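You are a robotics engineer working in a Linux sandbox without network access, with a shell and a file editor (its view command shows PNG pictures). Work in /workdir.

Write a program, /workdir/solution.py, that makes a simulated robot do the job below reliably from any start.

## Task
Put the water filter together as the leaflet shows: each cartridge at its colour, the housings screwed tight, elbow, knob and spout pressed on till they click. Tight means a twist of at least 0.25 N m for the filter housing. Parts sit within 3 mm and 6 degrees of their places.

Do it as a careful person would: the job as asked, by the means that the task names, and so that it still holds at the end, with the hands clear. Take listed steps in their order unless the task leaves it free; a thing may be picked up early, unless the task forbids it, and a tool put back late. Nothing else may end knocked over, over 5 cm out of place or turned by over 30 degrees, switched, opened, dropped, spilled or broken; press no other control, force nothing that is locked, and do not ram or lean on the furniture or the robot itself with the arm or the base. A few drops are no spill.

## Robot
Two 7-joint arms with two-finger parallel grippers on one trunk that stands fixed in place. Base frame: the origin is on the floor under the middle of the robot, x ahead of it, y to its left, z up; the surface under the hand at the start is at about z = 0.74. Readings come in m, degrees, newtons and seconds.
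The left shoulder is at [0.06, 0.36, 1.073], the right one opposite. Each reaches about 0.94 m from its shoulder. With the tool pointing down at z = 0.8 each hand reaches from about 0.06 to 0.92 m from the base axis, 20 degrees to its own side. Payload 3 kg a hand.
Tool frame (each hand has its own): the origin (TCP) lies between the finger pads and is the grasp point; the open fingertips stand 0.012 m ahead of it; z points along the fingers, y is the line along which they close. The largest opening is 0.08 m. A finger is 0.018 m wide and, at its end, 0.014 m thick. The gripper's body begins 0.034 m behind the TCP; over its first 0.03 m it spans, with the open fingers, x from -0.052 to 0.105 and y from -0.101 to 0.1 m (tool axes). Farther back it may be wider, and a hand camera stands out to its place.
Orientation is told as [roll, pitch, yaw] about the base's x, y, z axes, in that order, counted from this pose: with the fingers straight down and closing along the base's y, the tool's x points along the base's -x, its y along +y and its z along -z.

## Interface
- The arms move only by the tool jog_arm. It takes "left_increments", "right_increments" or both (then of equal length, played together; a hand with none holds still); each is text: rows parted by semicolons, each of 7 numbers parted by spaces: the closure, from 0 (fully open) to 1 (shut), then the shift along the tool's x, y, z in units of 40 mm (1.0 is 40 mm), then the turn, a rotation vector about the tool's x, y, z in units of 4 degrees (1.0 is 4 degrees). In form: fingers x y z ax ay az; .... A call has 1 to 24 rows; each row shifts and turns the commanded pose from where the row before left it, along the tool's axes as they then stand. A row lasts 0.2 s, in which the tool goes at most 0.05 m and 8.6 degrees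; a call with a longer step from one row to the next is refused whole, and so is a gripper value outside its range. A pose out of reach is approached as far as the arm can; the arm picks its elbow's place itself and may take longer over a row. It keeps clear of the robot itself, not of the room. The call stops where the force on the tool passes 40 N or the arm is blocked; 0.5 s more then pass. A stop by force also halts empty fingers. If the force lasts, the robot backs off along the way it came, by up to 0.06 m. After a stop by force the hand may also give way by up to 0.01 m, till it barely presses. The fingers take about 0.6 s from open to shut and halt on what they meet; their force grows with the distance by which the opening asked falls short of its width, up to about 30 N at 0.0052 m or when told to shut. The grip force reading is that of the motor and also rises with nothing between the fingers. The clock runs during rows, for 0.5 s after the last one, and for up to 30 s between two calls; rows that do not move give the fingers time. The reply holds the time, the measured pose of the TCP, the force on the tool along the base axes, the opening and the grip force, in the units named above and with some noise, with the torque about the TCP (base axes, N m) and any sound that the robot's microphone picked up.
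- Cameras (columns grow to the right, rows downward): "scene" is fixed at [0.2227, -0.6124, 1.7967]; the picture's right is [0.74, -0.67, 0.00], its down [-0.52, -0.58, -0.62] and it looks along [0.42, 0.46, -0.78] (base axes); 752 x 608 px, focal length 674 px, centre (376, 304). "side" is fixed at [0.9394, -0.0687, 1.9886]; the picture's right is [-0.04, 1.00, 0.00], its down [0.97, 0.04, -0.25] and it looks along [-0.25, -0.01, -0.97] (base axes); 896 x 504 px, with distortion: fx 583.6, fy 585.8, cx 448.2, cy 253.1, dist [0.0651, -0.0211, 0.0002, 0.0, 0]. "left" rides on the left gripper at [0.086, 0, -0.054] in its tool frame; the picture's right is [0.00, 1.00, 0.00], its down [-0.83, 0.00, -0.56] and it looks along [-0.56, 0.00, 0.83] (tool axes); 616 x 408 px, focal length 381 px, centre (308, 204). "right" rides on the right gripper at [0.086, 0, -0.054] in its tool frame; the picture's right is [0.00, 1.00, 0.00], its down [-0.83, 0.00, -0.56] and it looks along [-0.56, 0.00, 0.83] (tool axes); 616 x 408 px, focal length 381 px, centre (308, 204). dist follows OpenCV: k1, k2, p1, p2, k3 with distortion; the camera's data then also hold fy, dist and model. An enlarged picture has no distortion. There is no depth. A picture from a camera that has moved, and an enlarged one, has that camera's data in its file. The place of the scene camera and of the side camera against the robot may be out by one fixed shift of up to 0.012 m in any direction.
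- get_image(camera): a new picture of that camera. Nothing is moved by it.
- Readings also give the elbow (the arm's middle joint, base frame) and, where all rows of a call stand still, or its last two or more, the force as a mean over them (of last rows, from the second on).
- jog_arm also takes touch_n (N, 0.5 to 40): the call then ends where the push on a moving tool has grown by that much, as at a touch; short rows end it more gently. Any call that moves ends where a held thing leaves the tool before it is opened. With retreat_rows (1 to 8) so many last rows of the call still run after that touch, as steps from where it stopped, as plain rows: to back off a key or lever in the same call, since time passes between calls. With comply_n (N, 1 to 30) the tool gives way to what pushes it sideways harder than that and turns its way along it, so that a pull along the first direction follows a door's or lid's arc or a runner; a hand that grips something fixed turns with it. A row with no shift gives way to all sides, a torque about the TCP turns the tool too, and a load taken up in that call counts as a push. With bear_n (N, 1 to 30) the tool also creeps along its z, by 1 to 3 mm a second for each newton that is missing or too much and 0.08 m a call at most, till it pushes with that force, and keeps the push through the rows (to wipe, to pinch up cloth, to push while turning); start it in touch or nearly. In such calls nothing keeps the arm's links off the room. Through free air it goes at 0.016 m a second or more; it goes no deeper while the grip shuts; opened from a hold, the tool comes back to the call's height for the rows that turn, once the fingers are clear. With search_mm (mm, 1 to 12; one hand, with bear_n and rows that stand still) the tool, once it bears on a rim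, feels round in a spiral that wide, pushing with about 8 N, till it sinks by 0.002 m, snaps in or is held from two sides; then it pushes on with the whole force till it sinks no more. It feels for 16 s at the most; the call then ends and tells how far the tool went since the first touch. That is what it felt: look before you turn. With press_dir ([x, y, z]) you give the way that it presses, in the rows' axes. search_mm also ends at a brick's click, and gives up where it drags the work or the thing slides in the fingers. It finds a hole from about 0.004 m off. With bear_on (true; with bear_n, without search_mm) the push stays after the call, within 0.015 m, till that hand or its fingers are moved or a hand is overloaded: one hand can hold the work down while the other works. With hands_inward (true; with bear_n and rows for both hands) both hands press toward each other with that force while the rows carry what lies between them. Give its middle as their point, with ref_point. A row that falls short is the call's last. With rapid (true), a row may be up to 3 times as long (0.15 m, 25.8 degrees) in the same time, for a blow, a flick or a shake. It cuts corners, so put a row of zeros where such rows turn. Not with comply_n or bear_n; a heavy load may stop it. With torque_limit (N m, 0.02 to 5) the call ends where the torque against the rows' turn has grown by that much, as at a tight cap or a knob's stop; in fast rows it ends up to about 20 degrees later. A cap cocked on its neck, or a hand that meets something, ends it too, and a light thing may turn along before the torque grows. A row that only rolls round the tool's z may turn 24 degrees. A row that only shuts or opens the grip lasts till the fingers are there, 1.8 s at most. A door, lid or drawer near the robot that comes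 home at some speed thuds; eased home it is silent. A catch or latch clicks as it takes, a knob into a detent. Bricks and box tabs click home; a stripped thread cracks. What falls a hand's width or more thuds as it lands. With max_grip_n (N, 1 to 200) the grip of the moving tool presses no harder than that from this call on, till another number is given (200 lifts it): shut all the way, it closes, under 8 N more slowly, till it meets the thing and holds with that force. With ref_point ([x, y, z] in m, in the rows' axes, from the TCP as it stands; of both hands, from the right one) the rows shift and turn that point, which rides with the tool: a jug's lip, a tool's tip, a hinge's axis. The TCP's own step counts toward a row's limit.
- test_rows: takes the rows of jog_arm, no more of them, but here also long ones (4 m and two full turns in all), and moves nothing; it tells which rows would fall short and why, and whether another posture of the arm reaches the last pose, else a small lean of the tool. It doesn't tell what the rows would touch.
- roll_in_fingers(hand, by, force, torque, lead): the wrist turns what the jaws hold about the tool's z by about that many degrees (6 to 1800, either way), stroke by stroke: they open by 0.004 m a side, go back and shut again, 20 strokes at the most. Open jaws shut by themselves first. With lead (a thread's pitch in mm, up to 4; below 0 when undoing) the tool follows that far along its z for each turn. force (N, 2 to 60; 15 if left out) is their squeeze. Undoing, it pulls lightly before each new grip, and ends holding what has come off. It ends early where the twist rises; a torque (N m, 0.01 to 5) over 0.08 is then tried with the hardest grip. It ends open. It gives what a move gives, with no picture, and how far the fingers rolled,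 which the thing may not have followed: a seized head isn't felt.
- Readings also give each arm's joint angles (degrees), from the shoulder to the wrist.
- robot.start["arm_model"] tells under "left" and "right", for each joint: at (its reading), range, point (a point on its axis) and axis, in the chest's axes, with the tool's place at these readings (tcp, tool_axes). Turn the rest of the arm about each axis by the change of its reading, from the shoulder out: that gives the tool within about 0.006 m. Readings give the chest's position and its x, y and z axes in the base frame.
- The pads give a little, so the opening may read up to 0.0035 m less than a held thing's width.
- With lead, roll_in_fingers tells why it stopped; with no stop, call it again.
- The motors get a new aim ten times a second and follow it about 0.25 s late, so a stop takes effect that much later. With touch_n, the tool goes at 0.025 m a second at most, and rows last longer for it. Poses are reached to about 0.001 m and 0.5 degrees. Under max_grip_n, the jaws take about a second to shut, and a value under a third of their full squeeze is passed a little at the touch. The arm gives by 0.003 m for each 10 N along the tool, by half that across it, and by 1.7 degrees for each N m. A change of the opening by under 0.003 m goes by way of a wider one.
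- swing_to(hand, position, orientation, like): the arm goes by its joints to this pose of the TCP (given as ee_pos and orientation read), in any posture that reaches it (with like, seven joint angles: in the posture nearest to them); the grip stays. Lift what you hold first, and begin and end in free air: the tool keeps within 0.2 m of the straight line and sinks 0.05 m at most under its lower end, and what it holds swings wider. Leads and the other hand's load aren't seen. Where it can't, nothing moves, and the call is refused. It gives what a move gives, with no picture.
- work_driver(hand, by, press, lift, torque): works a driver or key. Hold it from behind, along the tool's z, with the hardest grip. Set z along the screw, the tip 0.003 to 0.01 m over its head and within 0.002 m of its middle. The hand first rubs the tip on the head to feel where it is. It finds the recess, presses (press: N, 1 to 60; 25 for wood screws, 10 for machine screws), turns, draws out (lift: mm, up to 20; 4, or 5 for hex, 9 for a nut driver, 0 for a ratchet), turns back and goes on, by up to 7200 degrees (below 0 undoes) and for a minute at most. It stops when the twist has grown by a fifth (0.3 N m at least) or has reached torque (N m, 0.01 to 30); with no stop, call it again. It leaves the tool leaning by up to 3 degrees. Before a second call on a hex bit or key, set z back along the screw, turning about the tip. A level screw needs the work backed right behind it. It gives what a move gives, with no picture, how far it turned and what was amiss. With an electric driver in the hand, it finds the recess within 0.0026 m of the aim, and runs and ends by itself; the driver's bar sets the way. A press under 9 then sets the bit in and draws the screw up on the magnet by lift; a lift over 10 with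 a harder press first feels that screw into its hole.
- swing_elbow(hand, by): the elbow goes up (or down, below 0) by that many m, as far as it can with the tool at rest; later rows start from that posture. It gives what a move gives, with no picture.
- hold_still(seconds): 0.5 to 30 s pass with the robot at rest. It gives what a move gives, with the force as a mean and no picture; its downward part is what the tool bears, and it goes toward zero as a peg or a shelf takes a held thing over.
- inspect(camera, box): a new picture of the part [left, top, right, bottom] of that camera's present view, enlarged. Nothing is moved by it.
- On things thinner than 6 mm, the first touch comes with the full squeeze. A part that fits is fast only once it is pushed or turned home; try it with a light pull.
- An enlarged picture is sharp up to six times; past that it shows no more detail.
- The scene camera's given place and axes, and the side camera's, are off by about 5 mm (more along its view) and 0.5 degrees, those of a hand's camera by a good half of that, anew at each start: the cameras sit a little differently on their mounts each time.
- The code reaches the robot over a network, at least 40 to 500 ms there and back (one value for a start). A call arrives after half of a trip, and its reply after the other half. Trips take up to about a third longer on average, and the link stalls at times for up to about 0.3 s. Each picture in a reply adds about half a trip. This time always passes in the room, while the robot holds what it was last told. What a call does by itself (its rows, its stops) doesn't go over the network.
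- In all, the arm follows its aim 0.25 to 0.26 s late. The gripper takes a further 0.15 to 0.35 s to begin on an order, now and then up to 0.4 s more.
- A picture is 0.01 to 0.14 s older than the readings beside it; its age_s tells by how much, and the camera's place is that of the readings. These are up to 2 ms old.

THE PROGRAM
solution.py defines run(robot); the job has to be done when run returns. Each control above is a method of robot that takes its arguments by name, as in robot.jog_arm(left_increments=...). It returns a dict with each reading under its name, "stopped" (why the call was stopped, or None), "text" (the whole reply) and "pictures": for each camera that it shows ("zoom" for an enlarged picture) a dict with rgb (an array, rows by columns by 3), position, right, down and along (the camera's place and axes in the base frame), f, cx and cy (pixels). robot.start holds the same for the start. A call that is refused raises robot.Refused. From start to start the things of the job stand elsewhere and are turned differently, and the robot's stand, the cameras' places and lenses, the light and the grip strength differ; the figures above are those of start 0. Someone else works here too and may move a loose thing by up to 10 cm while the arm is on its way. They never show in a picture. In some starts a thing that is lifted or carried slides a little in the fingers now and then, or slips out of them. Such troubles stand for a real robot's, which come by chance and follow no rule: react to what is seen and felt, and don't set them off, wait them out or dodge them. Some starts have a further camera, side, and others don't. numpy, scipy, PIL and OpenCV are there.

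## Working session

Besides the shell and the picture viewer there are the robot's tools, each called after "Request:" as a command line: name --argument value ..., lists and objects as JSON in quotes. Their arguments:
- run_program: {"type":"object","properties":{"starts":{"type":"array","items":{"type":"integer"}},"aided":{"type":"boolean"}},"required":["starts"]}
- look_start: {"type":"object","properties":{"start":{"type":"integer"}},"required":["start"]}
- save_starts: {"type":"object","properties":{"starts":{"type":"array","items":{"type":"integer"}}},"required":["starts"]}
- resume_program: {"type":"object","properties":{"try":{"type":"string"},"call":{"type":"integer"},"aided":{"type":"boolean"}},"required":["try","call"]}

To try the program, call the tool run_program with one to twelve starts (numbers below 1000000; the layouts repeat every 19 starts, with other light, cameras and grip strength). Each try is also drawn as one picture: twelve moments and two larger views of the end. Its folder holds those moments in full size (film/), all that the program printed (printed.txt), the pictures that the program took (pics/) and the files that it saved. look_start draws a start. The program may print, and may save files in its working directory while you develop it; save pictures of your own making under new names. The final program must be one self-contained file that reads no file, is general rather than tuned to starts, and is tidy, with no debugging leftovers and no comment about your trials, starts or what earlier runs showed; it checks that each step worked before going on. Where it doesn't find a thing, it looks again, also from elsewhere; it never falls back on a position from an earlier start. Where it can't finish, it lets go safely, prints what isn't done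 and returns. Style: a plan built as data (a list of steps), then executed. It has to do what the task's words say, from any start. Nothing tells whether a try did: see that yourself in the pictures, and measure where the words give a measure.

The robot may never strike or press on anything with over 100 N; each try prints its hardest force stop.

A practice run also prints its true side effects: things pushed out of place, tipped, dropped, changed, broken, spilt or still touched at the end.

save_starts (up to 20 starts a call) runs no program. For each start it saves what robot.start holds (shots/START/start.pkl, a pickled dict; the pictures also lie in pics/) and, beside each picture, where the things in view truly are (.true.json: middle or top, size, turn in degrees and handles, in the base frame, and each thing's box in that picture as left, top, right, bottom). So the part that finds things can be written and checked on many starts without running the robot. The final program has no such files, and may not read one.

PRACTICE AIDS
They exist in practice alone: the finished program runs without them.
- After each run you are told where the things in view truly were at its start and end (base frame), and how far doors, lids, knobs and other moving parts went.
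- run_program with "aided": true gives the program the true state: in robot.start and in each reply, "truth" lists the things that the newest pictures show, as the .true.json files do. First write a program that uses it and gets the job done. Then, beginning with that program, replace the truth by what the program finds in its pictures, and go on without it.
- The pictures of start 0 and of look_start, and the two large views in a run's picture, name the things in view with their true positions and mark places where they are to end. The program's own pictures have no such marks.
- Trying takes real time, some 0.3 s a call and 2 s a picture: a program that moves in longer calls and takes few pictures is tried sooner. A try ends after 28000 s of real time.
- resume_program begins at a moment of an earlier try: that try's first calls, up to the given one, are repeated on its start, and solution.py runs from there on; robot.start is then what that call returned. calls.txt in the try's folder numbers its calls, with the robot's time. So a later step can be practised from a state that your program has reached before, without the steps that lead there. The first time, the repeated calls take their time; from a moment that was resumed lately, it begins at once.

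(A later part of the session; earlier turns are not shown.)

Request:
run_program --starts '[70,71,72,73,74,75,76,77,78,79,80,81]' --aided true

```text
start 70: the program ran to its end; ended at 1326 s after 822 calls; force stops 0; side effects: none; picture: runs/027_start70/film.png
truly, at the start (base frame, m): sealing ring middle [0.548, 0.385, 0.76], turned 82.0 degrees; sediment cartridge middle [0.871, 0.398, 0.787], turned 20.0 degrees; sealing ring middle [0.643, 0.372, 0.76], turned 82.0 degrees; carbon cartridge middle [0.62, 0.549, 0.795], turned -85.0 degrees; sealing ring middle [0.737, 0.36, 0.76], turned 82.0 degrees; mineral cartridge middle [0.693, 0.467, 0.795], turned 49.0 degrees; thimble strainer middle [0.762, 0.171, 0.754], turned 94.0 degrees; filter housing middle [0.442, -0.293, 0.768], turned -80.0 degrees; filter housing middle [0.681, -0.232, 0.802], turned -32.0 degrees; filter housing middle [0.745, -0.416, 0.767], turned -162.0 degrees; inlet elbow middle [0.594, -0.214, 0.77], turned 32.0 degrees; tap knob middle [0.654, -0.162, 0.76], turned -48.0 degrees; swivel spout middle [0.729, -0.137, 0.758], turned 30.0 degrees; housing board middle [0.654, -0.219, 0.754], turned -83.0 degrees; water filter base middle [0.667, 0.128, 0.768], turned -90.0 degrees; cartridge board middle [0.65, 0.427, 0.75], turned -98.0 degrees
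truly, at the end (base frame, m): sealing ring middle [0.692, 0.042, 0.776], turned 50.0 degrees; sediment cartridge middle [0.692, 0.211, 0.821], turned -171.0 degrees; sealing ring middle [0.692, 0.128, 0.776], turned 81.0 degrees; carbon cartridge middle [0.692, 0.126, 0.821], turned -125.0 degrees; sealing ring middle [0.693, 0.211, 0.776], turned 82.0 degrees; mineral cartridge middle [0.692, 0.042, 0.821], turned 9.0 degrees; thimble strainer middle [0.625, 0.226, 0.788], turned -117.0 degrees; filter housing middle [0.692, 0.127, 0.833], turned -62.0 degrees; filter housing middle [0.692, 0.212, 0.833], turned 170.0 degrees; filter housing middle [0.692, 0.042, 0.833], turned 25.0 degrees; inlet elbow middle [0.624, 0.235, 0.796], turned -89.0 degrees; tap knob middle [0.624, 0.127, 0.79], turned 23.0 degrees; swivel spout middle [0.624, 0.003, 0.847], turned -90.0 degrees; lemon curd jar middle [0.442, -0.622, 0.775], turned -90.0 degrees
strainer in ..in the inlet: no hand gets at the strainer
The water filter is put together.

start 71: the program ran to its end; ended at 1128 s after 758 calls; force stops 0; side effects: none; picture: runs/027_start71/film.png
truly, at the start (base frame, m): sealing ring middle [0.57, 0.221, 0.76], turned 92.0 degrees; sediment cartridge middle [0.796, 0.313, 0.795], turned 172.0 degrees; sealing ring middle [0.665, 0.224, 0.76], turned 92.0 degrees; carbon cartridge middle [0.44, 0.259, 0.758], turned -89.0 degrees; sealing ring middle [0.76, 0.228, 0.76], turned 92.0 degrees; mineral cartridge middle [0.604, 0.379, 0.795], turned 118.0 degrees; thimble strainer middle [0.596, -0.324, 0.762], turned 77.0 degrees; filter housing middle [0.529, -0.382, 0.802], turned -79.0 degrees; filter housing middle [0.627, -0.397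, 0.802], turned -32.0 degrees; filter housing middle [0.855, -0.478, 0.767], turned 68.0 degrees; inlet elbow middle [0.641, -0.196, 0.753], turned 166.0 degrees; tap knob middle [0.667, -0.286, 0.76], turned -66.0 degrees; swivel spout middle [0.732, -0.345, 0.757], turned 100.0 degrees; cartridge board middle [0.663, 0.279, 0.75], turned -88.0 degrees; housing board middle [0.627, -0.362, 0.754], turned -83.0 degrees; water filter base middle [0.667, -0.022, 0.768], turned -90.0 degrees
truly, at the end (base frame, m): sealing ring middle [0.692, -0.108, 0.776], turned -99.0 degrees; sediment cartridge middle [0.693, 0.062, 0.821], turned 151.0 degrees; sealing ring middle [0.694, 0.062, 0.776], turned 80.0 degrees; carbon cartridge middle [0.693, -0.023, 0.821], turned 116.0 degrees; sealing ring middle [0.693, -0.022, 0.776], turned 70.0 degrees; mineral cartridge middle [0.692, -0.108, 0.821], turned 67.0 degrees; thimble strainer middle [0.626, 0.078, 0.788], turned -113.0 degrees; filter housing middle [0.693, -0.023, 0.833], turned -47.0 degrees; filter housing middle [0.694, 0.062, 0.833], turned 0.0 degrees; filter housing middle [0.693, -0.108, 0.833], turned -163.0 degrees; inlet elbow middle [0.626, 0.086, 0.796], turned -90.0 degrees; tap knob middle [0.625, -0.022, 0.79], turned 113.0 degrees; swivel spout middle [0.625, -0.146, 0.847], turned -90.0 degrees
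The water filter is put together.

start 72: the program ran to its end; ended at 1525 s after 899 calls; force stops 1, the hardest at 40 N; side effects: none; picture: runs/027_start72/film.png
truly, at the start (base frame, m): sealing ring middle [0.572, 0.278, 0.76], turned 90.0 degrees; sediment cartridge middle [0.694, 0.373, 0.795], turned 175.0 degrees; sealing ring middle [0.667, 0.278, 0.76], turned 90.0 degrees; carbon cartridge middle [0.451, 0.318, 0.757], turned -84.0 degrees; sealing ring middle [0.762, 0.278, 0.76], turned 90.0 degrees; mineral cartridge middle [0.601, 0.448, 0.795], turned 111.0 degrees; thimble strainer middle [0.426, -0.295, 0.754], turned -13.0 degrees; filter housing middle [0.59, -0.469, 0.767], turned 178.0 degrees; filter housing middle [0.617, -0.288, 0.802], turned 170.0 degrees; filter housing middle [0.781, -0.25, 0.802], turned 155.0 degrees; inlet elbow middle [0.606, -0.207, 0.77], turned 54.0 degrees; tap knob middle [0.725, -0.177, 0.76], turned -50.0 degrees; swivel spout middle [0.87, -0.211, 0.751], turned -50.0 degrees; cartridge board middle [0.667, 0.333, 0.75], turned -90.0 degrees; water filter base middle [0.667, 0.028, 0.768], turned -90.0 degrees; housing board middle [0.667, -0.277, 0.754], turned -90.0 degrees
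truly, at the end (base frame, m): sealing ring middle [0.694, -0.058, 0.776], turned -30.0 degrees; sediment cartridge middle [0.698, 0.113, 0.821], turned 145.0 degrees; sealing ring middle [0.697, 0.113, 0.776], turned 41.0 degrees; carbon cartridge middle [0.696, 0.029, 0.821], turned 115.0 degrees; sealing ring middle [0.696, 0.027, 0.776], turned 70.0 degrees; mineral cartridge middle [0.696, -0.058, 0.821], turned -119.0 degrees; thimble strainer middle [0.63, 0.128, 0.788], turned -132.0 degrees; filter housing middle [0.695, -0.057, 0.833], turned 44.0 degrees; filter housing middle [0.696, 0.028, 0.833], turned -169.0 degrees; filter housing middle [0.697, 0.113, 0.833], turned 167.0 degrees; inlet elbow middle [0.629, 0.136, 0.796], turned -90.0 degrees; tap knob middle [0.628, 0.028, 0.79], turned 170.0 degrees; swivel spout middle [0.627, -0.096, 0.847], turned -90.0 degrees
spout clicke..nto its post: the spout lies otherwise than planned
spout clicke..nto its post: the spout slipped out
The water filter is put together.

start 73: the program ran to its end; ended at 1090 s after 728 calls; force stops 0; side effects: none; picture: runs/027_start73/film.png
truly, at the start (base frame, m): sealing ring middle [0.575, 0.167, 0.76], turned 91.0 degrees; sediment cartridge middle [0.728, 0.31, 0.795], turned -149.0 degrees; sealing ring middle [0.67, 0.169, 0.76], turned 91.0 degrees; carbon cartridge middle [0.44, 0.124, 0.787], turned -129.0 degrees; sealing ring middle [0.765, 0.17, 0.76], turned 91.0 degrees; mineral cartridge middle [0.619, 0.244, 0.795], turned 44.0 degrees; thimble strainer middle [0.684, -0.509, 0.754], turned 125.0 degrees; filter housing middle [0.523, -0.465, 0.802], turned -54.0 degrees; filter housing middle [0.615, -0.581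, 0.767], turned -11.0 degrees; filter housing middle [0.801, -0.437, 0.802], turned -30.0 degrees; inlet elbow middle [0.613, -0.413, 0.77], turned 35.0 degrees; tap knob middle [0.69, -0.367, 0.76], turned -19.0 degrees; swivel spout middle [0.803, -0.284, 0.75], turned -174.0 degrees; water filter base middle [0.667, -0.072, 0.768], turned -90.0 degrees; cartridge board middle [0.669, 0.224, 0.75], turned -89.0 degrees; leaflet middle [0.937, -0.072, 0.873], turned -90.0 degrees
truly, at the end (base frame, m): sealing ring middle [0.69, -0.16, 0.776], turned 90.0 degrees; sediment cartridge middle [0.693, 0.01, 0.821], turned -170.0 degrees; sealing ring middle [0.693, 0.01, 0.776], turned 88.0 degrees; carbon cartridge middle [0.691, -0.074, 0.821], turned 40.0 degrees; sealing ring middle [0.692, -0.075, 0.776], turned 90.0 degrees; mineral cartridge middle [0.691, -0.159, 0.821], turned -167.0 degrees; thimble strainer middle [0.626, 0.026, 0.788], turned -46.0 degrees; filter housing middle [0.692, -0.075, 0.833], turned -25.0 degrees; filter housing middle [0.69, -0.16, 0.833], turned 15.0 degrees; filter housing middle [0.694, 0.01, 0.833], turned 161.0 degrees; inlet elbow middle [0.626, 0.034, 0.796], turned -90.0 degrees; tap knob middle [0.624, -0.074, 0.79], turned -171.0 degrees; swivel spout middle [0.622, -0.198, 0.847], turned -91.0 degrees
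housing scre..ue cartridge: the housing is not where it was
spout clicke..nto its post: the spout slipped out
The water filter is put together.

start 74: the program ran to its end; ended at 1215 s after 735 calls; force stops 0; side effects: none; picture: runs/027_start74/film.png
truly, at the start (base frame, m): sealing ring middle [0.559, 0.377, 0.76], turned 89.0 degrees; sediment cartridge middle [0.712, 0.437, 0.795], turned 71.0 degrees; sealing ring middle [0.654, 0.374, 0.76], turned 89.0 degrees; carbon cartridge middle [0.519, 0.504, 0.795], turned 98.0 degrees; sealing ring middle [0.749, 0.372, 0.76], turned 89.0 degrees; mineral cartridge middle [0.567, 0.617, 0.787], turned -146.0 degrees; thimble strainer middle [0.927, -0.181, 0.754], turned -134.0 degrees; filter housing middle [0.527, -0.233, 0.802], turned 10.0 degrees; filter housing middle [0.709, -0.399, 0.767], turned -165.0 degrees; filter housing middle [0.744, -0.251, 0.802], turned -157.0 degrees; inlet elbow middle [0.621, -0.151, 0.77], turned -103.0 degrees; tap knob middle [0.685, -0.134, 0.76], turned -84.0 degrees; swivel spout middle [0.742, -0.175, 0.758], turned 84.0 degrees; housing board middle [0.658, -0.192, 0.754], turned -84.0 degrees; cartridge board middle [0.655, 0.429, 0.75], turned -91.0 degrees; water filter base middle [0.667, 0.128, 0.768], turned -90.0 degrees
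truly, at the end (base frame, m): sealing ring middle [0.693, 0.043, 0.776], turned 58.0 degrees; sediment cartridge middle [0.693, 0.211, 0.821], turned 52.0 degrees; sealing ring middle [0.694, 0.126, 0.776], turned 147.0 degrees; carbon cartridge middle [0.693, 0.126, 0.821], turned 58.0 degrees; sealing ring middle [0.694, 0.212, 0.776], turned 179.0 degrees; mineral cartridge middle [0.694, 0.042, 0.821], turned 164.0 degrees; thimble strainer middle [0.626, 0.227, 0.788], turned -152.0 degrees; filter housing middle [0.693, 0.127, 0.833], turned -148.0 degrees; filter housing middle [0.693, 0.042, 0.833], turned -125.0 degrees; filter housing middle [0.694, 0.212, 0.833], turned 47.0 degrees; inlet elbow middle [0.626, 0.235, 0.796], turned -90.0 degrees; tap knob middle [0.625, 0.127, 0.79], turned 106.0 degrees; swivel spout middle [0.625, 0.003, 0.847], turned -90.0 degrees; lemon curd jar middle [0.442, -0.622, 0.775], turned -90.0 degrees
strainer in ..in the inlet: the strainer lies otherwise than planned
The water filter is put together.

start 75: the program ran to its end; ended at 2144 s after 1317 calls; force stops 0; side effects: none; picture: runs/027_start75/film.png
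truly, at the start (base frame, m): sealing ring middle [0.621, 0.332, 0.76], turned 88.0 degrees; sediment cartridge middle [0.772, 0.492, 0.795], turned -35.0 degrees; sealing ring middle [0.716, 0.328, 0.76], turned 88.0 degrees; carbon cartridge middle [0.669, 0.229, 0.784], turned 52.0 degrees; sealing ring middle [0.811, 0.324, 0.76], turned 88.0 degrees; mineral cartridge middle [0.728, 0.42, 0.795], turned 144.0 degrees; thimble strainer middle [0.49, -0.173, 0.754], turned -57.0 degrees; filter housing middle [0.62, -0.359, 0.802], turned 79.0 degrees; filter housing middle [0.707, -0.32, 0.802], turned 90.0 degrees; filter housing middle [0.87, -0.461, 0.767], turned -161.0 degrees; inlet elbow middle [0.679, -0.102, 0.753], turned 21.0 degrees; tap knob middle [0.738, -0.205, 0.76], turned -90.0 degrees; swivel spout middle [0.837, -0.251, 0.753], turned -90.0 degrees; plum jam jar middle [0.492, -0.777, 0.775], turned -90.0 degrees; lemon curd jar middle [0.492, -0.672, 0.775], turned -90.0 degrees; apple ring box middle [0.632, -0.785, 0.771], turned 0.0 degrees
truly, at the end (base frame, m): sealing ring middle [0.743, -0.006, 0.776], turned 87.0 degrees; sediment cartridge middle [0.745, 0.162, 0.821], turned -57.0 degrees; sealing ring middle [0.745, 0.163, 0.776], turned 137.0 degrees; carbon cartridge middle [0.745, 0.077, 0.821], turned 6.0 degrees; sealing ring middle [0.745, 0.078, 0.776], turned 86.0 degrees; mineral cartridge middle [0.743, -0.007, 0.821], turned 124.0 degrees; thimble strainer middle [0.678, 0.179, 0.788], turned 129.0 degrees; filter housing middle [0.744, 0.078, 0.833], turned -83.0 degrees; filter housing middle [0.745, 0.163, 0.833], turned -61.0 degrees; filter housing middle [0.743, -0.007, 0.833], turned -105.0 degrees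; inlet elbow middle [0.678, 0.187, 0.796], turned -90.0 degrees; tap knob middle [0.676, 0.079, 0.79], turned -6.0 degrees; swivel spout middle [0.674, -0.045, 0.847], turned -92.0 degrees
blue cartrid..t its colour: the blue cartridge slipped out
housing scre..ck cartridge: the housing is not where it was
spout clicke..nto its post: the spout does not go onto its seat
spout clicke..nto its post: the spout does not go onto its seat
spout clicke..nto its post: the spout does not go onto its seat
spout clicke..nto its post: the spout does not go onto its seat
The water filter is put together.

start 76: the program ran to its end; ended at 1221 s after 755 calls; force stops 0; side effects: none; picture: runs/027_start76/film.png
truly, at the start (base frame, m): sealing ring middle [0.639, 0.212, 0.76], turned 89.0 degrees; sediment cartridge middle [0.831, 0.276, 0.795], turned -16.0 degrees; sealing ring middle [0.734, 0.21, 0.76], turned 89.0 degrees; carbon cartridge middle [0.798, 0.459, 0.787], turned -128.0 degrees; sealing ring middle [0.829, 0.208, 0.76], turned 89.0 degrees; mineral cartridge middle [0.781, 0.348, 0.795], turned -107.0 degrees; thimble strainer middle [0.619, -0.033, 0.754], turned 169.0 degrees; filter housing middle [0.565, -0.472, 0.767], turned 121.0 degrees; filter housing middle [0.759, -0.362, 0.802], turned 155.0 degrees; filter housing middle [0.895, -0.412, 0.802], turned -31.0 degrees; inlet elbow middle [0.654, -0.296, 0.77], turned -51.0 degrees; tap knob middle [0.819, -0.231, 0.76], turned -153.0 degrees; swivel spout middle [0.927, -0.315, 0.753], turned 164.0 degrees; housing board middle [0.767, -0.327, 0.754], turned -90.0 degrees; cartridge board middle [0.735, 0.265, 0.75], turned -91.0 degrees; water filter base middle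 [0.767, -0.022, 0.768], turned -90.0 degrees
truly, at the end (base frame, m): sealing ring middle [0.792, -0.106, 0.776], turned 57.0 degrees; sediment cartridge middle [0.796, 0.062, 0.821], turned 53.0 degrees; sealing ring middle [0.794, -0.022, 0.776], turned -124.0 degrees; carbon cartridge middle [0.794, -0.022, 0.821], turned 11.0 degrees; sealing ring middle [0.796, 0.062, 0.776], turned 35.0 degrees; mineral cartridge middle [0.792, -0.107, 0.821], turned -48.0 degrees; thimble strainer middle [0.728, 0.079, 0.788], turned 68.0 degrees; filter housing middle [0.794, -0.022, 0.833], turned -53.0 degrees; filter housing middle [0.793, -0.107, 0.833], turned -14.0 degrees; filter housing middle [0.796, 0.063, 0.833], turned -9.0 degrees; inlet elbow middle [0.728, 0.087, 0.796], turned -90.0 degrees; tap knob middle [0.726, -0.021, 0.79], turned 116.0 degrees; swivel spout middle [0.724, -0.145, 0.847], turned -90.0 degrees
housing scre..te cartridge: things have been moved
spout clicke..nto its post: the spout lies otherwise than planned
The water filter is put together.

start 77: the program ran to its end; ended at 1246 s after 736 calls; force stops 0; side effects: none; picture: runs/027_start77/film.png
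truly, at the start (base frame, m): sealing ring middle [0.522, 0.225, 0.76], turned 102.0 degrees; sediment cartridge middle [0.687, 0.15, 0.776], turned -177.0 degrees; sealing ring middle [0.615, 0.245, 0.76], turned 102.0 degrees; carbon cartridge middle [0.505, 0.304, 0.795], turned -32.0 degrees; sealing ring middle [0.708, 0.265, 0.76], turned 102.0 degrees; mineral cartridge middle [0.547, 0.162, 0.795], turned -64.0 degrees; thimble strainer middle [0.614, -0.179, 0.754], turned -121.0 degrees; filter housing middle [0.435, -0.409, 0.767], turned 86.0 degrees; filter housing middle [0.647, -0.5, 0.794], turned -98.0 degrees; filter housing middle [0.774, -0.522, 0.767], turned 10.0 degrees; inlet elbow middle [0.576, -0.369, 0.77], turned 103.0 degrees; tap knob middle [0.656, -0.376, 0.76], turned 147.0 degrees; swivel spout middle [0.779, -0.306, 0.753], turned -131.0 degrees; housing board middle [0.667, -0.327, 0.754], turned -90.0 degrees; cartridge board middle [0.603, 0.298, 0.75], turned -78.0 degrees; water filter base middle [0.667, -0.022, 0.768], turned -90.0 degrees
truly, at the end (base frame, m): sealing ring middle [0.693, -0.107, 0.776], turned -19.0 degrees; sediment cartridge middle [0.694, 0.062, 0.821], turned -118.0 degrees; sealing ring middle [0.695, 0.063, 0.776], turned 162.0 degrees; carbon cartridge middle [0.694, -0.022, 0.821], turned -52.0 degrees; sealing ring middle [0.693, -0.022, 0.776], turned 81.0 degrees; mineral cartridge middle [0.692, -0.107, 0.821], turned -75.0 degrees; thimble strainer middle [0.627, 0.078, 0.788], turned 79.0 degrees; filter housing middle [0.693, -0.107, 0.833], turned -37.0 degrees; filter housing middle [0.695, 0.063, 0.833], turned 51.0 degrees; filter housing middle [0.694, -0.022, 0.833], turned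 -53.0 degrees; inlet elbow middle [0.627, 0.086, 0.796], turned -91.0 degrees; tap knob middle [0.626, -0.022, 0.79], turned 36.0 degrees; swivel spout middle [0.625, -0.146, 0.847], turned -90.0 degrees
housing scre..te cartridge: the housing is not where it was
The water filter is put together.

start 78: the program ran to its end; ended at 1183 s after 670 calls; force stops 0; side effects: none; picture: runs/027_start78/film.png
truly, at the start (base frame, m): sealing ring middle [0.574, 0.375, 0.76], turned 91.0 degrees; sediment cartridge middle [0.688, 0.541, 0.795], turned 106.0 degrees; sealing ring middle [0.669, 0.377, 0.76], turned 91.0 degrees; carbon cartridge middle [0.468, 0.393, 0.787], turned -70.0 degrees; sealing ring middle [0.764, 0.378, 0.76], turned 91.0 degrees; mineral cartridge middle [0.636, 0.436, 0.795], turned -173.0 degrees; thimble strainer middle [0.784, -0.161, 0.762], turned 140.0 degrees; filter housing middle [0.529, -0.238, 0.802], turned 10.0 degrees; filter housing middle [0.63, -0.368, 0.794], turned -82.0 degrees; filter housing middle [0.788, -0.269, 0.802], turned 33.0 degrees; inlet elbow middle [0.634, -0.104, 0.77], turned -91.0 degrees; tap knob middle [0.671, -0.184, 0.76], turned 39.0 degrees; swivel spout middle [0.825, -0.124, 0.753], turned -123.0 degrees; water filter base middle [0.667, 0.128, 0.768], turned -90.0 degrees; housing board middle [0.673, -0.167, 0.754], turned -91.0 degrees; cartridge board middle [0.669, 0.432, 0.75], turned -89.0 degrees
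truly, at the end (base frame, m): sealing ring middle [0.696, 0.042, 0.776], turned 90.0 degrees; sediment cartridge middle [0.696, 0.213, 0.821], turned 76.0 degrees; sealing ring middle [0.696, 0.213, 0.776], turned 97.0 degrees; carbon cartridge middle [0.695, 0.128, 0.821], turned -92.0 degrees; sealing ring middle [0.697, 0.127, 0.776], turned 91.0 degrees; mineral cartridge middle [0.696, 0.044, 0.821], turned 156.0 degrees; thimble strainer middle [0.628, 0.228, 0.788], turned 31.0 degrees; filter housing middle [0.696, 0.213, 0.833], turned -149.0 degrees; filter housing middle [0.695, 0.043, 0.833], turned -143.0 degrees; filter housing middle [0.696, 0.128, 0.833], turned 54.0 degrees; inlet elbow middle [0.629, 0.236, 0.796], turned -91.0 degrees; tap knob middle [0.628, 0.128, 0.79], turned -41.0 degrees; swivel spout middle [0.627, 0.004, 0.847], turned -90.0 degrees; lemon curd jar middle [0.442, -0.622, 0.775], turned -90.0 degrees
housing scre..ue cartridge: the housing slipped out
The water filter is put together.

start 79: the program ran to its end; ended at 1002 s after 686 calls; force stops 0; side effects: none; picture: runs/027_start79/film.png
truly, at the start (base frame, m): sealing ring middle [0.565, 0.252, 0.76], turned 91.0 degrees; sediment cartridge middle [0.892, 0.313, 0.787], turned 3.0 degrees; sealing ring middle [0.66, 0.254, 0.76], turned 91.0 degrees; carbon cartridge middle [0.478, 0.471, 0.787], turned -75.0 degrees; sealing ring middle [0.755, 0.255, 0.76], turned 91.0 degrees; mineral cartridge middle [0.709, 0.503, 0.758], turned 7.0 degrees; thimble strainer middle [0.466, -0.235, 0.754], turned 33.0 degrees; filter housing middle [0.553, -0.306, 0.802], turned 138.0 degrees; filter housing middle [0.656, -0.298, 0.802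], turned 152.0 degrees; filter housing middle [0.868, -0.44, 0.767], turned 40.0 degrees; inlet elbow middle [0.638, -0.221, 0.77], turned 43.0 degrees; tap knob middle [0.713, -0.22, 0.76], turned 64.0 degrees; swivel spout middle [0.786, -0.251, 0.754], turned 97.0 degrees; cartridge board middle [0.659, 0.309, 0.75], turned -89.0 degrees; water filter base middle [0.667, 0.028, 0.768], turned -90.0 degrees; housing board middle [0.666, -0.273, 0.754], turned -86.0 degrees
truly, at the end (base frame, m): sealing ring middle [0.693, -0.057, 0.776], turned -118.0 degrees; sediment cartridge middle [0.691, 0.113, 0.821], turned 173.0 degrees; sealing ring middle [0.691, 0.113, 0.776], turned 82.0 degrees; carbon cartridge middle [0.692, 0.029, 0.821], turned -115.0 degrees; sealing ring middle [0.692, 0.029, 0.776], turned 77.0 degrees; mineral cartridge middle [0.692, -0.057, 0.821], turned -135.0 degrees; thimble strainer middle [0.624, 0.128, 0.788], turned -68.0 degrees; filter housing middle [0.692, 0.028, 0.833], turned 150.0 degrees; filter housing middle [0.692, 0.113, 0.833], turned 74.0 degrees; filter housing middle [0.693, -0.057, 0.833], turned 123.0 degrees; inlet elbow middle [0.624, 0.136, 0.796], turned -90.0 degrees; tap knob middle [0.624, 0.028, 0.79], turned -95.0 degrees; swivel spout middle [0.625, -0.096, 0.847], turned -89.0 degrees
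The water filter is put together.

start 80: the program ran to its end; ended at 996 s after 698 calls; force stops 0; side effects: none; picture: runs/027_start80/film.png
truly, at the start (base frame, m): sealing ring middle [0.559, 0.188, 0.76], turned 84.0 degrees; sediment cartridge middle [0.796, 0.279, 0.795], turned 20.0 degrees; sealing ring middle [0.653, 0.178, 0.76], turned 84.0 degrees; carbon cartridge middle [0.618, 0.269, 0.795], turned 6.0 degrees; sealing ring middle [0.747, 0.167, 0.76], turned 84.0 degrees; mineral cartridge middle [0.725, 0.338, 0.795], turned -161.0 degrees; thimble strainer middle [0.553, -0.403, 0.762], turned -33.0 degrees; filter housing middle [0.481, -0.554, 0.794], turned -1.0 degrees; filter housing middle [0.67, -0.581, 0.767], turned 174.0 degrees; filter housing middle [0.862, -0.539, 0.767], turned -143.0 degrees; inlet elbow middle [0.627, -0.415, 0.77], turned 123.0 degrees; tap knob middle [0.687, -0.39, 0.76], turned 8.0 degrees; swivel spout middle [0.844, -0.426, 0.756], turned -167.0 degrees; cartridge board middle [0.659, 0.232, 0.75], turned -96.0 degrees; housing board middle [0.667, -0.377, 0.754], turned -90.0 degrees; water filter base middle [0.667, -0.072, 0.768], turned -90.0 degrees
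truly, at the end (base frame, m): sealing ring middle [0.692, -0.156, 0.776], turned -156.0 degrees; sediment cartridge middle [0.695, 0.013, 0.821], turned 0.0 degrees; sealing ring middle [0.693, -0.072, 0.776], turned -116.0 degrees; carbon cartridge middle [0.693, -0.072, 0.821], turned 156.0 degrees; sealing ring middle [0.695, 0.014, 0.776], turned 44.0 degrees; mineral cartridge middle [0.692, -0.156, 0.821], turned -21.0 degrees; thimble strainer middle [0.627, 0.029, 0.788], turned 177.0 degrees; filter housing middle [0.695, 0.013, 0.833], turned 41.0 degrees; filter housing middle [0.694, -0.072, 0.833], turned 116.0 degrees; filter housing middle [0.693, -0.157, 0.833], turned 32.0 degrees; inlet elbow middle [0.627, 0.037, 0.796], turned -91.0 degrees; tap knob middle [0.626, -0.071, 0.79], turned -133.0 degrees; swivel spout middle [0.625, -0.195, 0.847], turned -90.0 degrees
spout clicke..nto its post: the spout lies otherwise than planned
spout clicke..nto its post: the spout lies otherwise than planned
The water filter is put together.

start 81: the program ran to its end; ended at 1489 s after 696 calls; force stops 0; side effects: wf sediment on the floor; picture: runs/027_start81/film.png
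truly, at the start (base frame, m): sealing ring middle [0.576, 0.391, 0.76], turned 90.0 degrees; sediment cartridge middle [0.741, 0.477, 0.795], turned 19.0 degrees; sealing ring middle [0.671, 0.39, 0.76], turned 90.0 degrees; carbon cartridge middle [0.401, 0.331, 0.787], turned -152.0 degrees; sealing ring middle [0.766, 0.39, 0.76], turned 90.0 degrees; mineral cartridge middle [0.578, 0.472, 0.795], turned -164.0 degrees; thimble strainer middle [0.441, 0.105, 0.754], turned -72.0 degrees; filter housing middle [0.552, -0.285, 0.802], turned -98.0 degrees; filter housing middle [0.635, -0.241, 0.802], turned 91.0 degrees; filter housing middle [0.769, -0.242, 0.802], turned -7.0 degrees; inlet elbow middle [0.603, -0.15, 0.77], turned -139.0 degrees; tap knob middle [0.662, -0.049, 0.757], turned 170.0 degrees; swivel spout middle [0.853, -0.124, 0.751], turned -68.0 degrees; housing board middle [0.633, -0.181, 0.754], turned -89.0 degrees; cartridge board middle [0.672, 0.445, 0.75], turned -90.0 degrees; water filter base middle [0.667, 0.128, 0.768], turned -90.0 degrees
truly, at the end (base frame, m): sealing ring middle [0.695, 0.043, 0.776], turned 100.0 degrees; sediment cartridge middle [0.294, 0.131, 0.018], turned 179.0 degrees; sealing ring middle [0.695, 0.214, 0.776], turned 50.0 degrees; carbon cartridge middle [0.401, 0.331, 0.787], turned -152.0 degrees; sealing ring middle [0.695, 0.129, 0.776], turned 89.0 degrees; mineral cartridge middle [0.578, 0.472, 0.795], turned -164.0 degrees; thimble strainer middle [0.441, 0.105, 0.754], turned -72.0 degrees; filter housing middle [0.552, -0.285, 0.802], turned -98.0 degrees; filter housing middle [0.635, -0.241, 0.802], turned 91.0 degrees; filter housing middle [0.769, -0.242, 0.802], turned -7.0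 degrees; inlet elbow middle [0.603, -0.15, 0.77], turned -139.0 degrees; tap knob middle [0.662, -0.049, 0.757], turned 170.0 degrees; swivel spout middle [0.853, -0.124, 0.751], turned -68.0 degrees; water filter base middle [0.667, 0.128, 0.768], turned -90.0 degrees; housing board middle [0.633, -0.181, 0.754], turned -89.0 degrees
white cartri..t its colour: the white cartridge slipped out
white cartri..t its colour: the white cartridge slipped out
white cartri..t its colour: no white cartridge is to be seen
white cartri..t its colour: no white cartridge is to be seen
white cartri..t its colour: no white cartridge is to be seen
white cartri..t its colour: no white cartridge is to be seen
white cartri..t its colour: no white cartridge is to be seen
white cartri..t its colour: no white cartridge is to be seen
white cartri..t its colour: no white cartridge is to be seen
CRASH RuntimeError: harness limit
```

```bash
cd /workdir/dev; cat sm ln; grep -n "STEP 3\|slipped\|# LEG\|# watch\|# load\|carried" ../runs/027_start81/log.txt | cut -c1-190 | sed -n '18,60p'
```

```text
#!/bin/bash
# sm RUN FROMSTEP [TOSTEP]: summary with call numbers
awk -v a="# STEP $2 " -v b="# STEP ${3:-99} " 'index($0,a)==1{p=1} index($0,b)==1{p=0} /^ +[0-9]+ /{n=$1; if(p&&/heard|left the tool|limit at|blocked|REFUSED|search_mm/){s=$0; sub(/.* w /,"w ",s); print n,substr(s,1,90)}; next} p&&!/^# base True/{print n,$0}' /workdir/runs/$1/log.txt | sed -E "s/ +/ /g; s/\[ /[/g; s/, /,/g; s/'//g; s/stopped in row ([0-9]+) \((left|right) hand\): /r\1 /; s/; the commanded pose.*//; s/ hd [^ ]*$//; s/# //; s/the force on the tool changed by as much as was asked/TOUCH/; s/cartridge/c/g" | cut -c1-150
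#!/bin/bash
# ln RUN A B : log lines of calls A..B
awk -v a=$2 -v b=$3 '$1+0==a{p=1} $1+0>b{p=0} p' /workdir/runs/$1/log.txt | grep -v " get_image \| inspect " | sed -E "s/ +/ /g; s/jog_a //; s/\[ /[/g; s/, /,/g; s/'//g; s/stopped in row ([0-9]+) \((left|right) hand\): /r\1 /; s/; the commanded pose.*//" | cut -c1-${4:-190}
177:# load ring dtool [ 0.1  0.1 -0.1] [-0.1 -0.  -0.2] sup 0.78 err [1.  0.5 0. ] tilt 0.2/1 hd 10/100.0
186:# load ring dtool [ 0.1 -0.   0.1] [-0.   0.5 -0.1] sup 0.80 err [ 0.2  0.6 -0.2] tilt 0.5/1 hd 10/100.0
198:# watch ring [695.   43.3 774.1] err [0.  0.3 0.5] tilt 0.0/0 hd 10/100.0
199:# carried ring (array([ 0.3,  0. , 34. ]), True)
200:# STEP 3 white cartridge at its colour at call 148 real 550s cpu 73s
201:# LEG white cartridge [740.  477.4 795.6] tilt 0 -> home left p0 a0 t0 r100/70 c0.0 f330 swNone
208:# watch white cartridge [740.5 477.1 748.2] err [-0.5  0.1  0.7] tilt 0.1/0 hd -0/19.0
218:white cartri..t its colour: the white cartridge slipped out
230:# LEG white cartridge [673.  397.5 778.4] tilt 90 -> home left p0 a30 t60 r-127/170 c2.6 f170 swNone
237:# watch white cartridge [700.8 435.5 777.9] err [-0.1  0.1 -0.1] tilt 90.0/90 hd -128/-36.0
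245:white cartri..t its colour: the white cartridge slipped out
```

View /workdir/runs/027_start81/film.png

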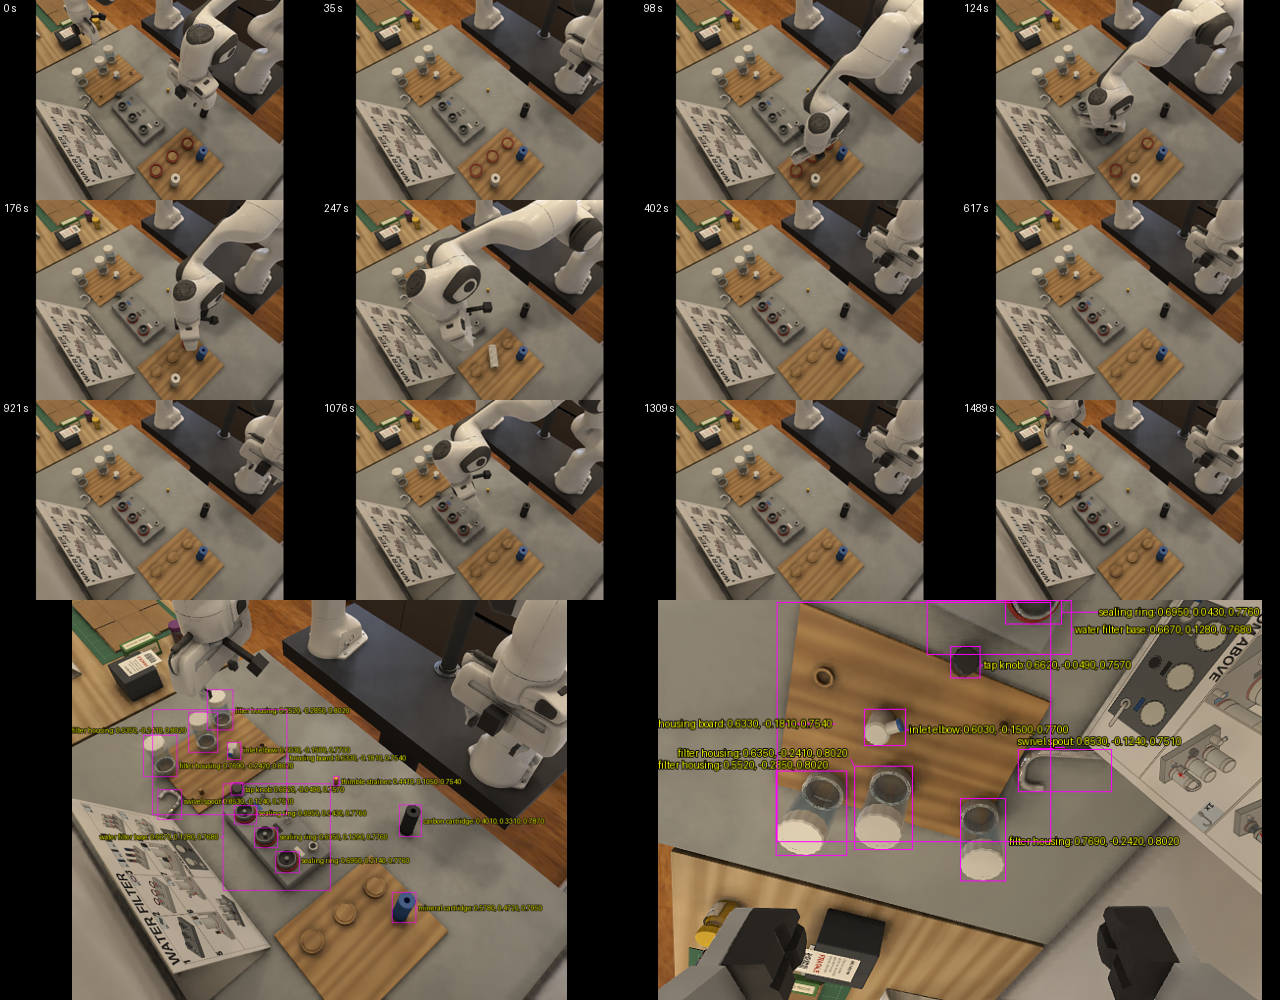

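```bash
cd /workdir/dev; ./ln 027_start81 148 200 260
```

```text
# watch ring [695. 43.3 774.1] err [0. 0.3 0.5] tilt 0.0/0 hd 10/100.0
# carried ring (array([0.3,0. ,34. ]),True)
# STEP 3 white cartridge at its colour at call 148 real 550s cpu 73s
# LEG white cartridge [740. 477.4 795.6] tilt 0 -> home left p0 a0 t0 r100/70 c0.0 f330 swNone
 149 t216 swing l [680.2 467.2 908.1] [0.0,0.1,100.0] F [-0.3,0.2,0.7] M [0.01,-0.04,-0.02] w 0.08 
 152 t218 swing l [740.1 477.4 907.6] [0.1,0.1,99.9] F [-0.5,0.4,-0.1] M [-0.01,0.01,-0.02] w 0.08 
 153 t220 l (5,0.00) [739.9 477.3 871. ] [0.0,0.1,99.9] F [0.13,-0.07,-0.26] M [-0.01,0.0,-0.01] w 0.08 
# watch white cartridge [740.5 477.1 748.2] err [-0.5 0.1 0.7] tilt 0.1/0 hd -0/19.0
 155 t222 l (3,0.41) [740.7 476.5 867.6] [-0.3,-0.2,100.4] F [0.07,0.11,0.38] M [-0.01,-0.03,0.0] w 0.046 
 156 t224 l (1,0.41) {touch_n: 8} [741.3 479.4 838.5] [0.2,0.1,99.9] F [-0.3,-0.2,0.0] M [-0.01,0.02,-0.03] w 0.046 
 157 t225 l (1,0.41) {touch_n: 8} [739.6 477.6 834.9] [-0.2,-0.2,99.9] F [0.0,0.6,0.1] M [0.0,0.01,-0.01] w 0.046 
 158 t226 l (1,0.41) {touch_n: 8} [740.2 475.6 831.6] [-0.2,-0.2,99.9] F [-0.1,0.8,-0.2] M [-0.05,0.01,-0.01] w 0.046 
 159 t227 l (1,0.41) {touch_n: 8} [740.6 477.2 826.9] [0.2,0.1,99.9] F [0.6,-0.3,0.5] M [0.0,-0.02,0.04] w 0.046 
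 160 t228 l (1,1.00) {max_grip_n: 200} [740.6 477.2 826.8] [0.2,0.1,99.9] F [-0.21,0.29,-0.21] M [0.01,0.04,-0.03] w 0.0352 
 161 t230 l (3,1.00) {touch_n: 15} [740.7 477.3 856.3] [0.2,0.1,99.9] F [-0.6,1.0,-1.2] M [-0.01,0.0,-0.03] w 0.0352 
 162 t231 l (4,1.00) [740.2 477.1 973.6] [0.2,0.1,99.8] F [-0.3,0.3,0.2] M [-0.01,0.02,0.02] w 0.0353 [heard: thud]
 163 t232 swing l [728.3 314.3 969.2] [0.5,1.4,82.6] F [0.2,-18.6,-2.2] M [1.54,-0.06,-0.16] w 0.0 [stopped (left hand): the held thing left the tool
white cartri..t its colour: the white cartridge slipped out
 164 t234 hold_ l {seconds: 1} [726.8 307.4 973.1] [0.0,0.1,82.2] F [0.01,0.4,-0.13] M [0.0,0.0,-0.01] w 0.0 
 165 t235 l (1,0.85) [726.8 307.4 973.1] [0.0,0.1,82.2] F [-0.08,-0.27,0.18] M [-0.01,-0.02,0.0] w 0.0121 
 166 t236 l (4,0.85) [726.9 307.3 1018. ] [-0.1,0.1,82.2] F [-0.2,0.5,0.5] M [-0.03,0.01,0.03] w 0.0121 
 167 t238 l (3,0.00) [726.6 307.7 1017.5] [0.0,0.1,82.2] F [0.13,-0.3,-0.05] M [-0.02,0.0,0.02] w 0.0799 
 168 t242 swing l [645.5 367.9 1019.1] [0.1,4.7,-33.6] F [0.7,-0.8,0.7] M [0.02,0.02,0.01] w 0.0799 
 170 t245 swing l [645.8 258.2 1019.2] [0.1,4.7,34.0] F [0.1,-0.3,0.0] M [0.01,-0.04,0.0] w 0.0799 
 172 t248 swing l [725.1 314.6 1034.8] [0.1,24.8,-31.4] F [-0.3,-0.8,0.3] M [0.01,0.02,0.01] w 0.0799 
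# base True [0.3 0.1 0. ] 0.14 sup 0.80 err [-0.2 2.3 16.9] tilt 0.0/0 hd 0/-90.0
# LEG white cartridge [673. 397.5 778.4] tilt 90 -> home left p0 a30 t60 r-127/170 c2.6 f170 swNone
 174 t256 swing l [583.4 375.7 920.1] [-3.0,59.6,-128.8] F [-0.5,0.0,-0.4] M [-0.01,0.03,-0.03] w 0.0799 
 177 t258 swing l [632.2 340.4 919.6] [-3.1,59.6,-128.6] F [-0.5,0.1,-0.2] M [-0.01,-0.02,0.01] w 0.0799 
 178 t261 l (12,0.00) [631.9 342.8 802.7] [-2.9,60.1,-129.0] F [0.18,-0.3,0.09] M [0.0,0.02,-0.04] w 0.0799 
# watch white cartridge [700.8 435.5 777.9] err [-0.1 0.1 -0.1] tilt 90.0/90 hd -128/-36.0
 180 t266 l (3,0.41) [634.9 343. 799.3] [-3.9,59.8,-129.0] F [-0.49,0.06,-0.21] M [0.0,0.03,-0.01] w 0.047 
 181 t268 l (1,0.41) {touch_n: 8} [650.2 364.5 784.5] [-2.9,59.8,-128.6] F [-0.2,-0.6,-0.3] M [-0.03,0.0,-0.03] w 0.047 
 182 t269 l (1,0.41) {touch_n: 8} [652.7 367.6 781.6] [-3.0,59.8,-128.6] F [0.3,-0.4,0.0] M [-0.03,-0.03,-0.01] w 0.047 
 183 t269 l (1,0.41) {touch_n: 8} [655. 371.3 778.8] [-2.9,60.2,-128.9] F [0.4,-0.1,-0.6] M [0.0,-0.01,-0.03] w 0.047 
 184 t271 l (1,1.00) {max_grip_n: 200} [654.6 371.5 779.1] [-3.0,60.3,-129.1] F [-0.09,0.04,0.13] M [0.0,-0.03,-0.03] w 0.0344 
 185 t272 l (3,1.00) {touch_n: 15} [652.6 370.6 808.3] [-3.0,60.3,-129.1] F [0.8,0.6,-0.8] M [-0.05,0.03,0.02] w 0.0344 
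 186 t274 l (6,1.00) [657.5 370.1 985.1] [-3.3,59.9,-129.1] F [-0.5,-0.2,-0.2] M [0.0,0.02,0.05] w 0.0 [heard: thud]
white cartri..t its colour: the white cartridge slipped out
 187 t276 hold_ l {seconds: 1} [657.4 369.9 984.9] [-3.2,60.1,-129.0] F [-0.06,0.05,0.1] M [0.01,0.01,0.01] w 0.0 
 188 t277 l (1,0.85) [657.4 369.8 984.9] [-3.2,60.1,-129.0] F [0.25,0.08,0.07] M [-0.02,0.0,0.0] w 0.0118 [heard: thud,thud]
 189 t278 l (4,0.85) [632.7 339.4 1004.4] [-3.1,60.1,-129.0] F [0.9,0.4,0.4] M [0.03,0.01,0.02] w 0.0118 
 190 t280 l (3,0.00) [632.7 339.5 1004.6] [-3.1,60.1,-129.0] F [-0.05,0.23,-0.05] M [0.02,0.03,0.02] w 0.0799 
 191 t283 swing l [593.9 450.2 1018.6] [-0.2,4.8,-33.6] F [0.1,-0.4,0.5] M [0.0,0.01,0.0] w 0.0799 
 193 t286 swing l [594. 340.8 1019.4] [-0.2,4.6,33.8] F [-0.6,-0.6,-1.0] M [0.01,0.0,0.02] w 0.0799 
 195 t289 swing l [682.4 388.6 1032.9] [0.1,27.4,-45.0] F [-0.7,-0.2,-0.4] M [-0.02,0.0,0.01] w 0.0799 
 197 t321 swing l [452. 228.3 1134.4] [0.1,1.2,0.1] F [-0.5,0.1,0.0] M [0.01,-0.02,-0.02] w 0.0799 
 199 t324 swing l [649.5 134.8 962.9] [-0.2,17.2,-20.6] F [0.8,-0.6,0.0] M [-0.01,0.02,0.0] w 0.0799 
```

```bash
cd /workdir/dev; ./sm 027_start75 12 | head -90
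```

```text
691 STEP 12 spout clicked onto its post at call 691 real 1882s cpu 159s
691 LEG spout [838.5 -252.8 752.8] tilt 89 -> home right p0 a-75 t14 r-0/-91 c8.9 f180 swNone
698 watch spout [908.2 -228.3 754.2] err [0.8 -1.4 -3.8] tilt 94.1/90
707 load spout dtool [-0. -1.7 0.5] [0.1 0.3 1.3] sup 0.62 err [-1.7 4.6 -0.2] tilt 1.3/4
710 load spout dtool [0.1 -0.1 0.1] [-0. 0.1 0. ] sup 0.70 err [-0.9 4.5 -1.3] tilt 0.2/4
749 load spout dtool [0.4 0.2 0.5] [0. 0.1 -0.5] sup 0.61 err [-1. 2. -0.8] tilt 0.7/1
752 load spout dtool [-0.1 0.1 0.2] [-0. 0.1 -0.2] sup 0.75 err [-0.8 2.2 -0.8] tilt 0.2/1
789 spout clicke..nto its post: the spout does not go onto its seat
793 load spout dtool [0.1 0. -0. ] [-0. -0. -0.2] sup 0.73 err [-1.9 0.8 -0.1] tilt 94.3/96
807 LEG spout [467.3 -22.3 749.2] tilt 94 -> [558.3 4.9 754.5] left p0 a90 t5 r40/-180 c15.7 f0 swNone
814 watch spout [429.7 -85.5 754.2] err [-2.2 -2.5 -1. ] tilt 94.3/94
823 load spout dtool [-0.4 -1.4 0.4] [-0. -0.1 -1.1] sup 0.69 err [3.9 0.5 -0.9] tilt 94.2/94
833 watch spout [558.3 4.9 754.7] err [3.6 -0.5 -0.5] tilt 94.2/94
833 carried spout None
833 LEG spout [487.6 -18.5 749.5] tilt 94 -> home right p0 a-75 t19 r-1/-93 c8.8 f180 swNone
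840 watch spout [556. 3.3 754.4] err [1.3 -1.9 -0.7] tilt 94.1/94
850 load spout dtool [0.1 -1.6 0.8] [0.1 0.2 1. ] sup 0.61 err [-1.1 1.2 -0.6] tilt 1.1/0
853 load spout dtool [-0. 0. 0.2] [-0. 0.1 -0.1] sup 0.75 err [-0.8 1.7 -1.4] tilt 0.2/1
893 load spout dtool [0.2 -0. 0.1] [0. -0. -0.1] sup 0.63 err [-0.3 0.3 -0.5] tilt 0.2/3
896 load spout dtool [0. 0.2 -0.2] [-0. -0.2 -0.3] sup 0.74 err [-0.8 -0.1 -1.6] tilt 0.5/3
932 spout clicke..nto its post: the spout does not go onto its seat
936 load spout dtool [0.1 -0.1 0.2] [0. -0. -0.1] sup 0.67 err [-1.3 0. 1.6] tilt 94.1/98
950 LEG spout [467.1 -23. 748.8] tilt 94 -> [520.4 47.5 754.5] left p0 a90 t5 r40/-135 c15.9 f0 swNone
957 watch spout [429.8 -86.8 754.4] err [-2.6 -2.6 -0.9] tilt 94.3/94
966 load spout dtool [-0.3 -1.5 0.4] [-0. -0.1 -1.1] sup 0.70 err [2.7 2.9 -1. ] tilt 94.3/94
976 watch spout [519.3 46.4 754.5] err [2.1 2.8 -0.7] tilt 94.2/94
976 carried spout None
976 LEG spout [486.1 -20.2 749.3] tilt 94 -> home right p0 a-75 t19 r44/-93 c8.9 f180 swNone
983 watch spout [518.7 44.2 754.3] err [1.3 0.6 -0.7] tilt 94.1/94
993 load spout dtool [-0. -2. 0.9] [0.2 0.1 1.5] sup 0.59 err [-0.1 1.8 -1.4] tilt 1.6/0
996 load spout dtool [0.2 0.2 -0. ] [-0. -0. -0.3] sup 0.70 err [-1.1 1.9 -1.4] tilt 0.6/2
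1035 load spout dtool [0.3 0.2 0.1] [0. -0.1 -0.4] sup 0.58 err [-0.8 -0.9 -2. ] tilt 0.6/3
1038 load spout dtool [-0.1 -0. -0. ] [-0. -0.1 -0.1] sup 0.74 err [-1.1 -0.3 -1.2] tilt 0.1/3
1074 spout clicke..nto its post: the spout does not go onto its seat
1078 load spout dtool [-0.1 -0.1 0.2] [0.1 -0.1 0.3] sup 0.66 err [-1.3 0.2 0.8] tilt 94.3/98
1092 LEG spout [466.6 -20.7 748.8] tilt 94 -> [555. -52. 754.5] left p0 a90 t4 r41/135 c15.9 f0 swNone
1099 watch spout [430.1 -84.9 754.4] err [-3.1 -3.2 -1. ] tilt 94.3/94
1108 load spout dtool [-0.4 -1.4 0.6] [-0. -0.3 -1.1] sup 0.77 err [3. -2.6 -1.1] tilt 93.8/93
1118 watch spout [555.1 -52.2 754.5] err [2.4 -3.1 -0.8] tilt 94.3/94
1118 carried spout None
1118 LEG spout [488.4 -19.1 749.2] tilt 94 -> home right p0 a-75 t19 r-46/-93 c8.9 f180 swNone
1125 watch spout [552.5 -52.4 753.9] err [-0. -3. -1.] tilt 94.0/94
1135 load spout dtool [0.3 -1.3 0.1] [0.1 -0.1 0.5] sup 0.69 err [-1.9 1.2 -2.6] tilt 0.5/1
1138 load spout dtool [0.3 -0.1 -0.1] [0. 0. 0.] sup 0.77 err [-1.5 1.3 -2.1] tilt 0.2/0
1177 load spout dtool [0.4 -0.1 0.1] [0. 0.1 0. ] sup 0.62 err [-1.2 0.2 -1.4] tilt 0.1/2
1180 load spout dtool [0.1 0.1 -0.1] [0. -0.2 -0.2] sup 0.78 err [-1.6 0.3 -2.1] tilt 0.3/2
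1216 spout clicke..nto its post: the spout does not go onto its seat
1220 load spout dtool [-0. -0.1 0.1] [0. -0.1 -0. ] sup 0.70 err [-1.7 0.3 1.3] tilt 94.5/98
1234 LEG spout [466.7 -22.9 749.6] tilt 94 -> [555.1 -52. 754.5] left p0 a90 t6 r40/135 c16.0 f0 swNone
1241 watch spout [429.7 -86.8 754.3] err [-2.7 -2.5 -1. ] tilt 94.4/94
1250 load spout dtool [0.1 -1.4 0.8] [-0.1 -0.1 -1.1] sup 0.75 err [2.6 -3.1 4.1] tilt 94.3/95
1260 watch spout [555. -49.3 754.2] err [2.3 -2.4 -1. ] tilt 94.3/94
1260 carried spout None
1260 LEG spout [488.3 -16.4 749. ] tilt 94 -> home left p0 a-75 t19 r-45/-164 c9.0 f110 swNone
1266 watch spout [553. -49.3 754. ] err [0.2 -2.4 -0.9] tilt 94.0/94
1276 load spout dtool [-0.1 -1.4 0.6] [0.1 -0.3 0.5] sup 0.74 err [1.3 2.3 -2.5] tilt 0.5/0
1279 load spout dtool [0.1 -0. -0.4] [-0. -0.2 -0.1] sup 0.83 err [0.7 2.4 -1.7] tilt 0.2/0
1293 watch spout [675.5 -20.6 773.4] err [0.8 1.3 -5.2] tilt 0.0/0
1293 carried spout (array([0.5,0. ,34. ]),np.False_)
1293 LEG spout [666.8 2.3 843.8] tilt 0 -> home right p5 a-10 t10 r-69/89 c1.0 f270 sw158.20934489591184
1299 watch spout [673.5 -20.8 773.4] err [-2. 0.7 -5.1] tilt 0.0/0
1307 w 0.0092 [heard: snap,"r2 TOUCH
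1315 watch spout [674.7 -23.7 773.3] err [0.1 -3.2 -3.2] tilt 0.0/0
1315 carried spout (array([1.,0.,34.]),np.True_)
1317 The water filter is put together.
1317 END real 3409s cpu 332s pics 242
```

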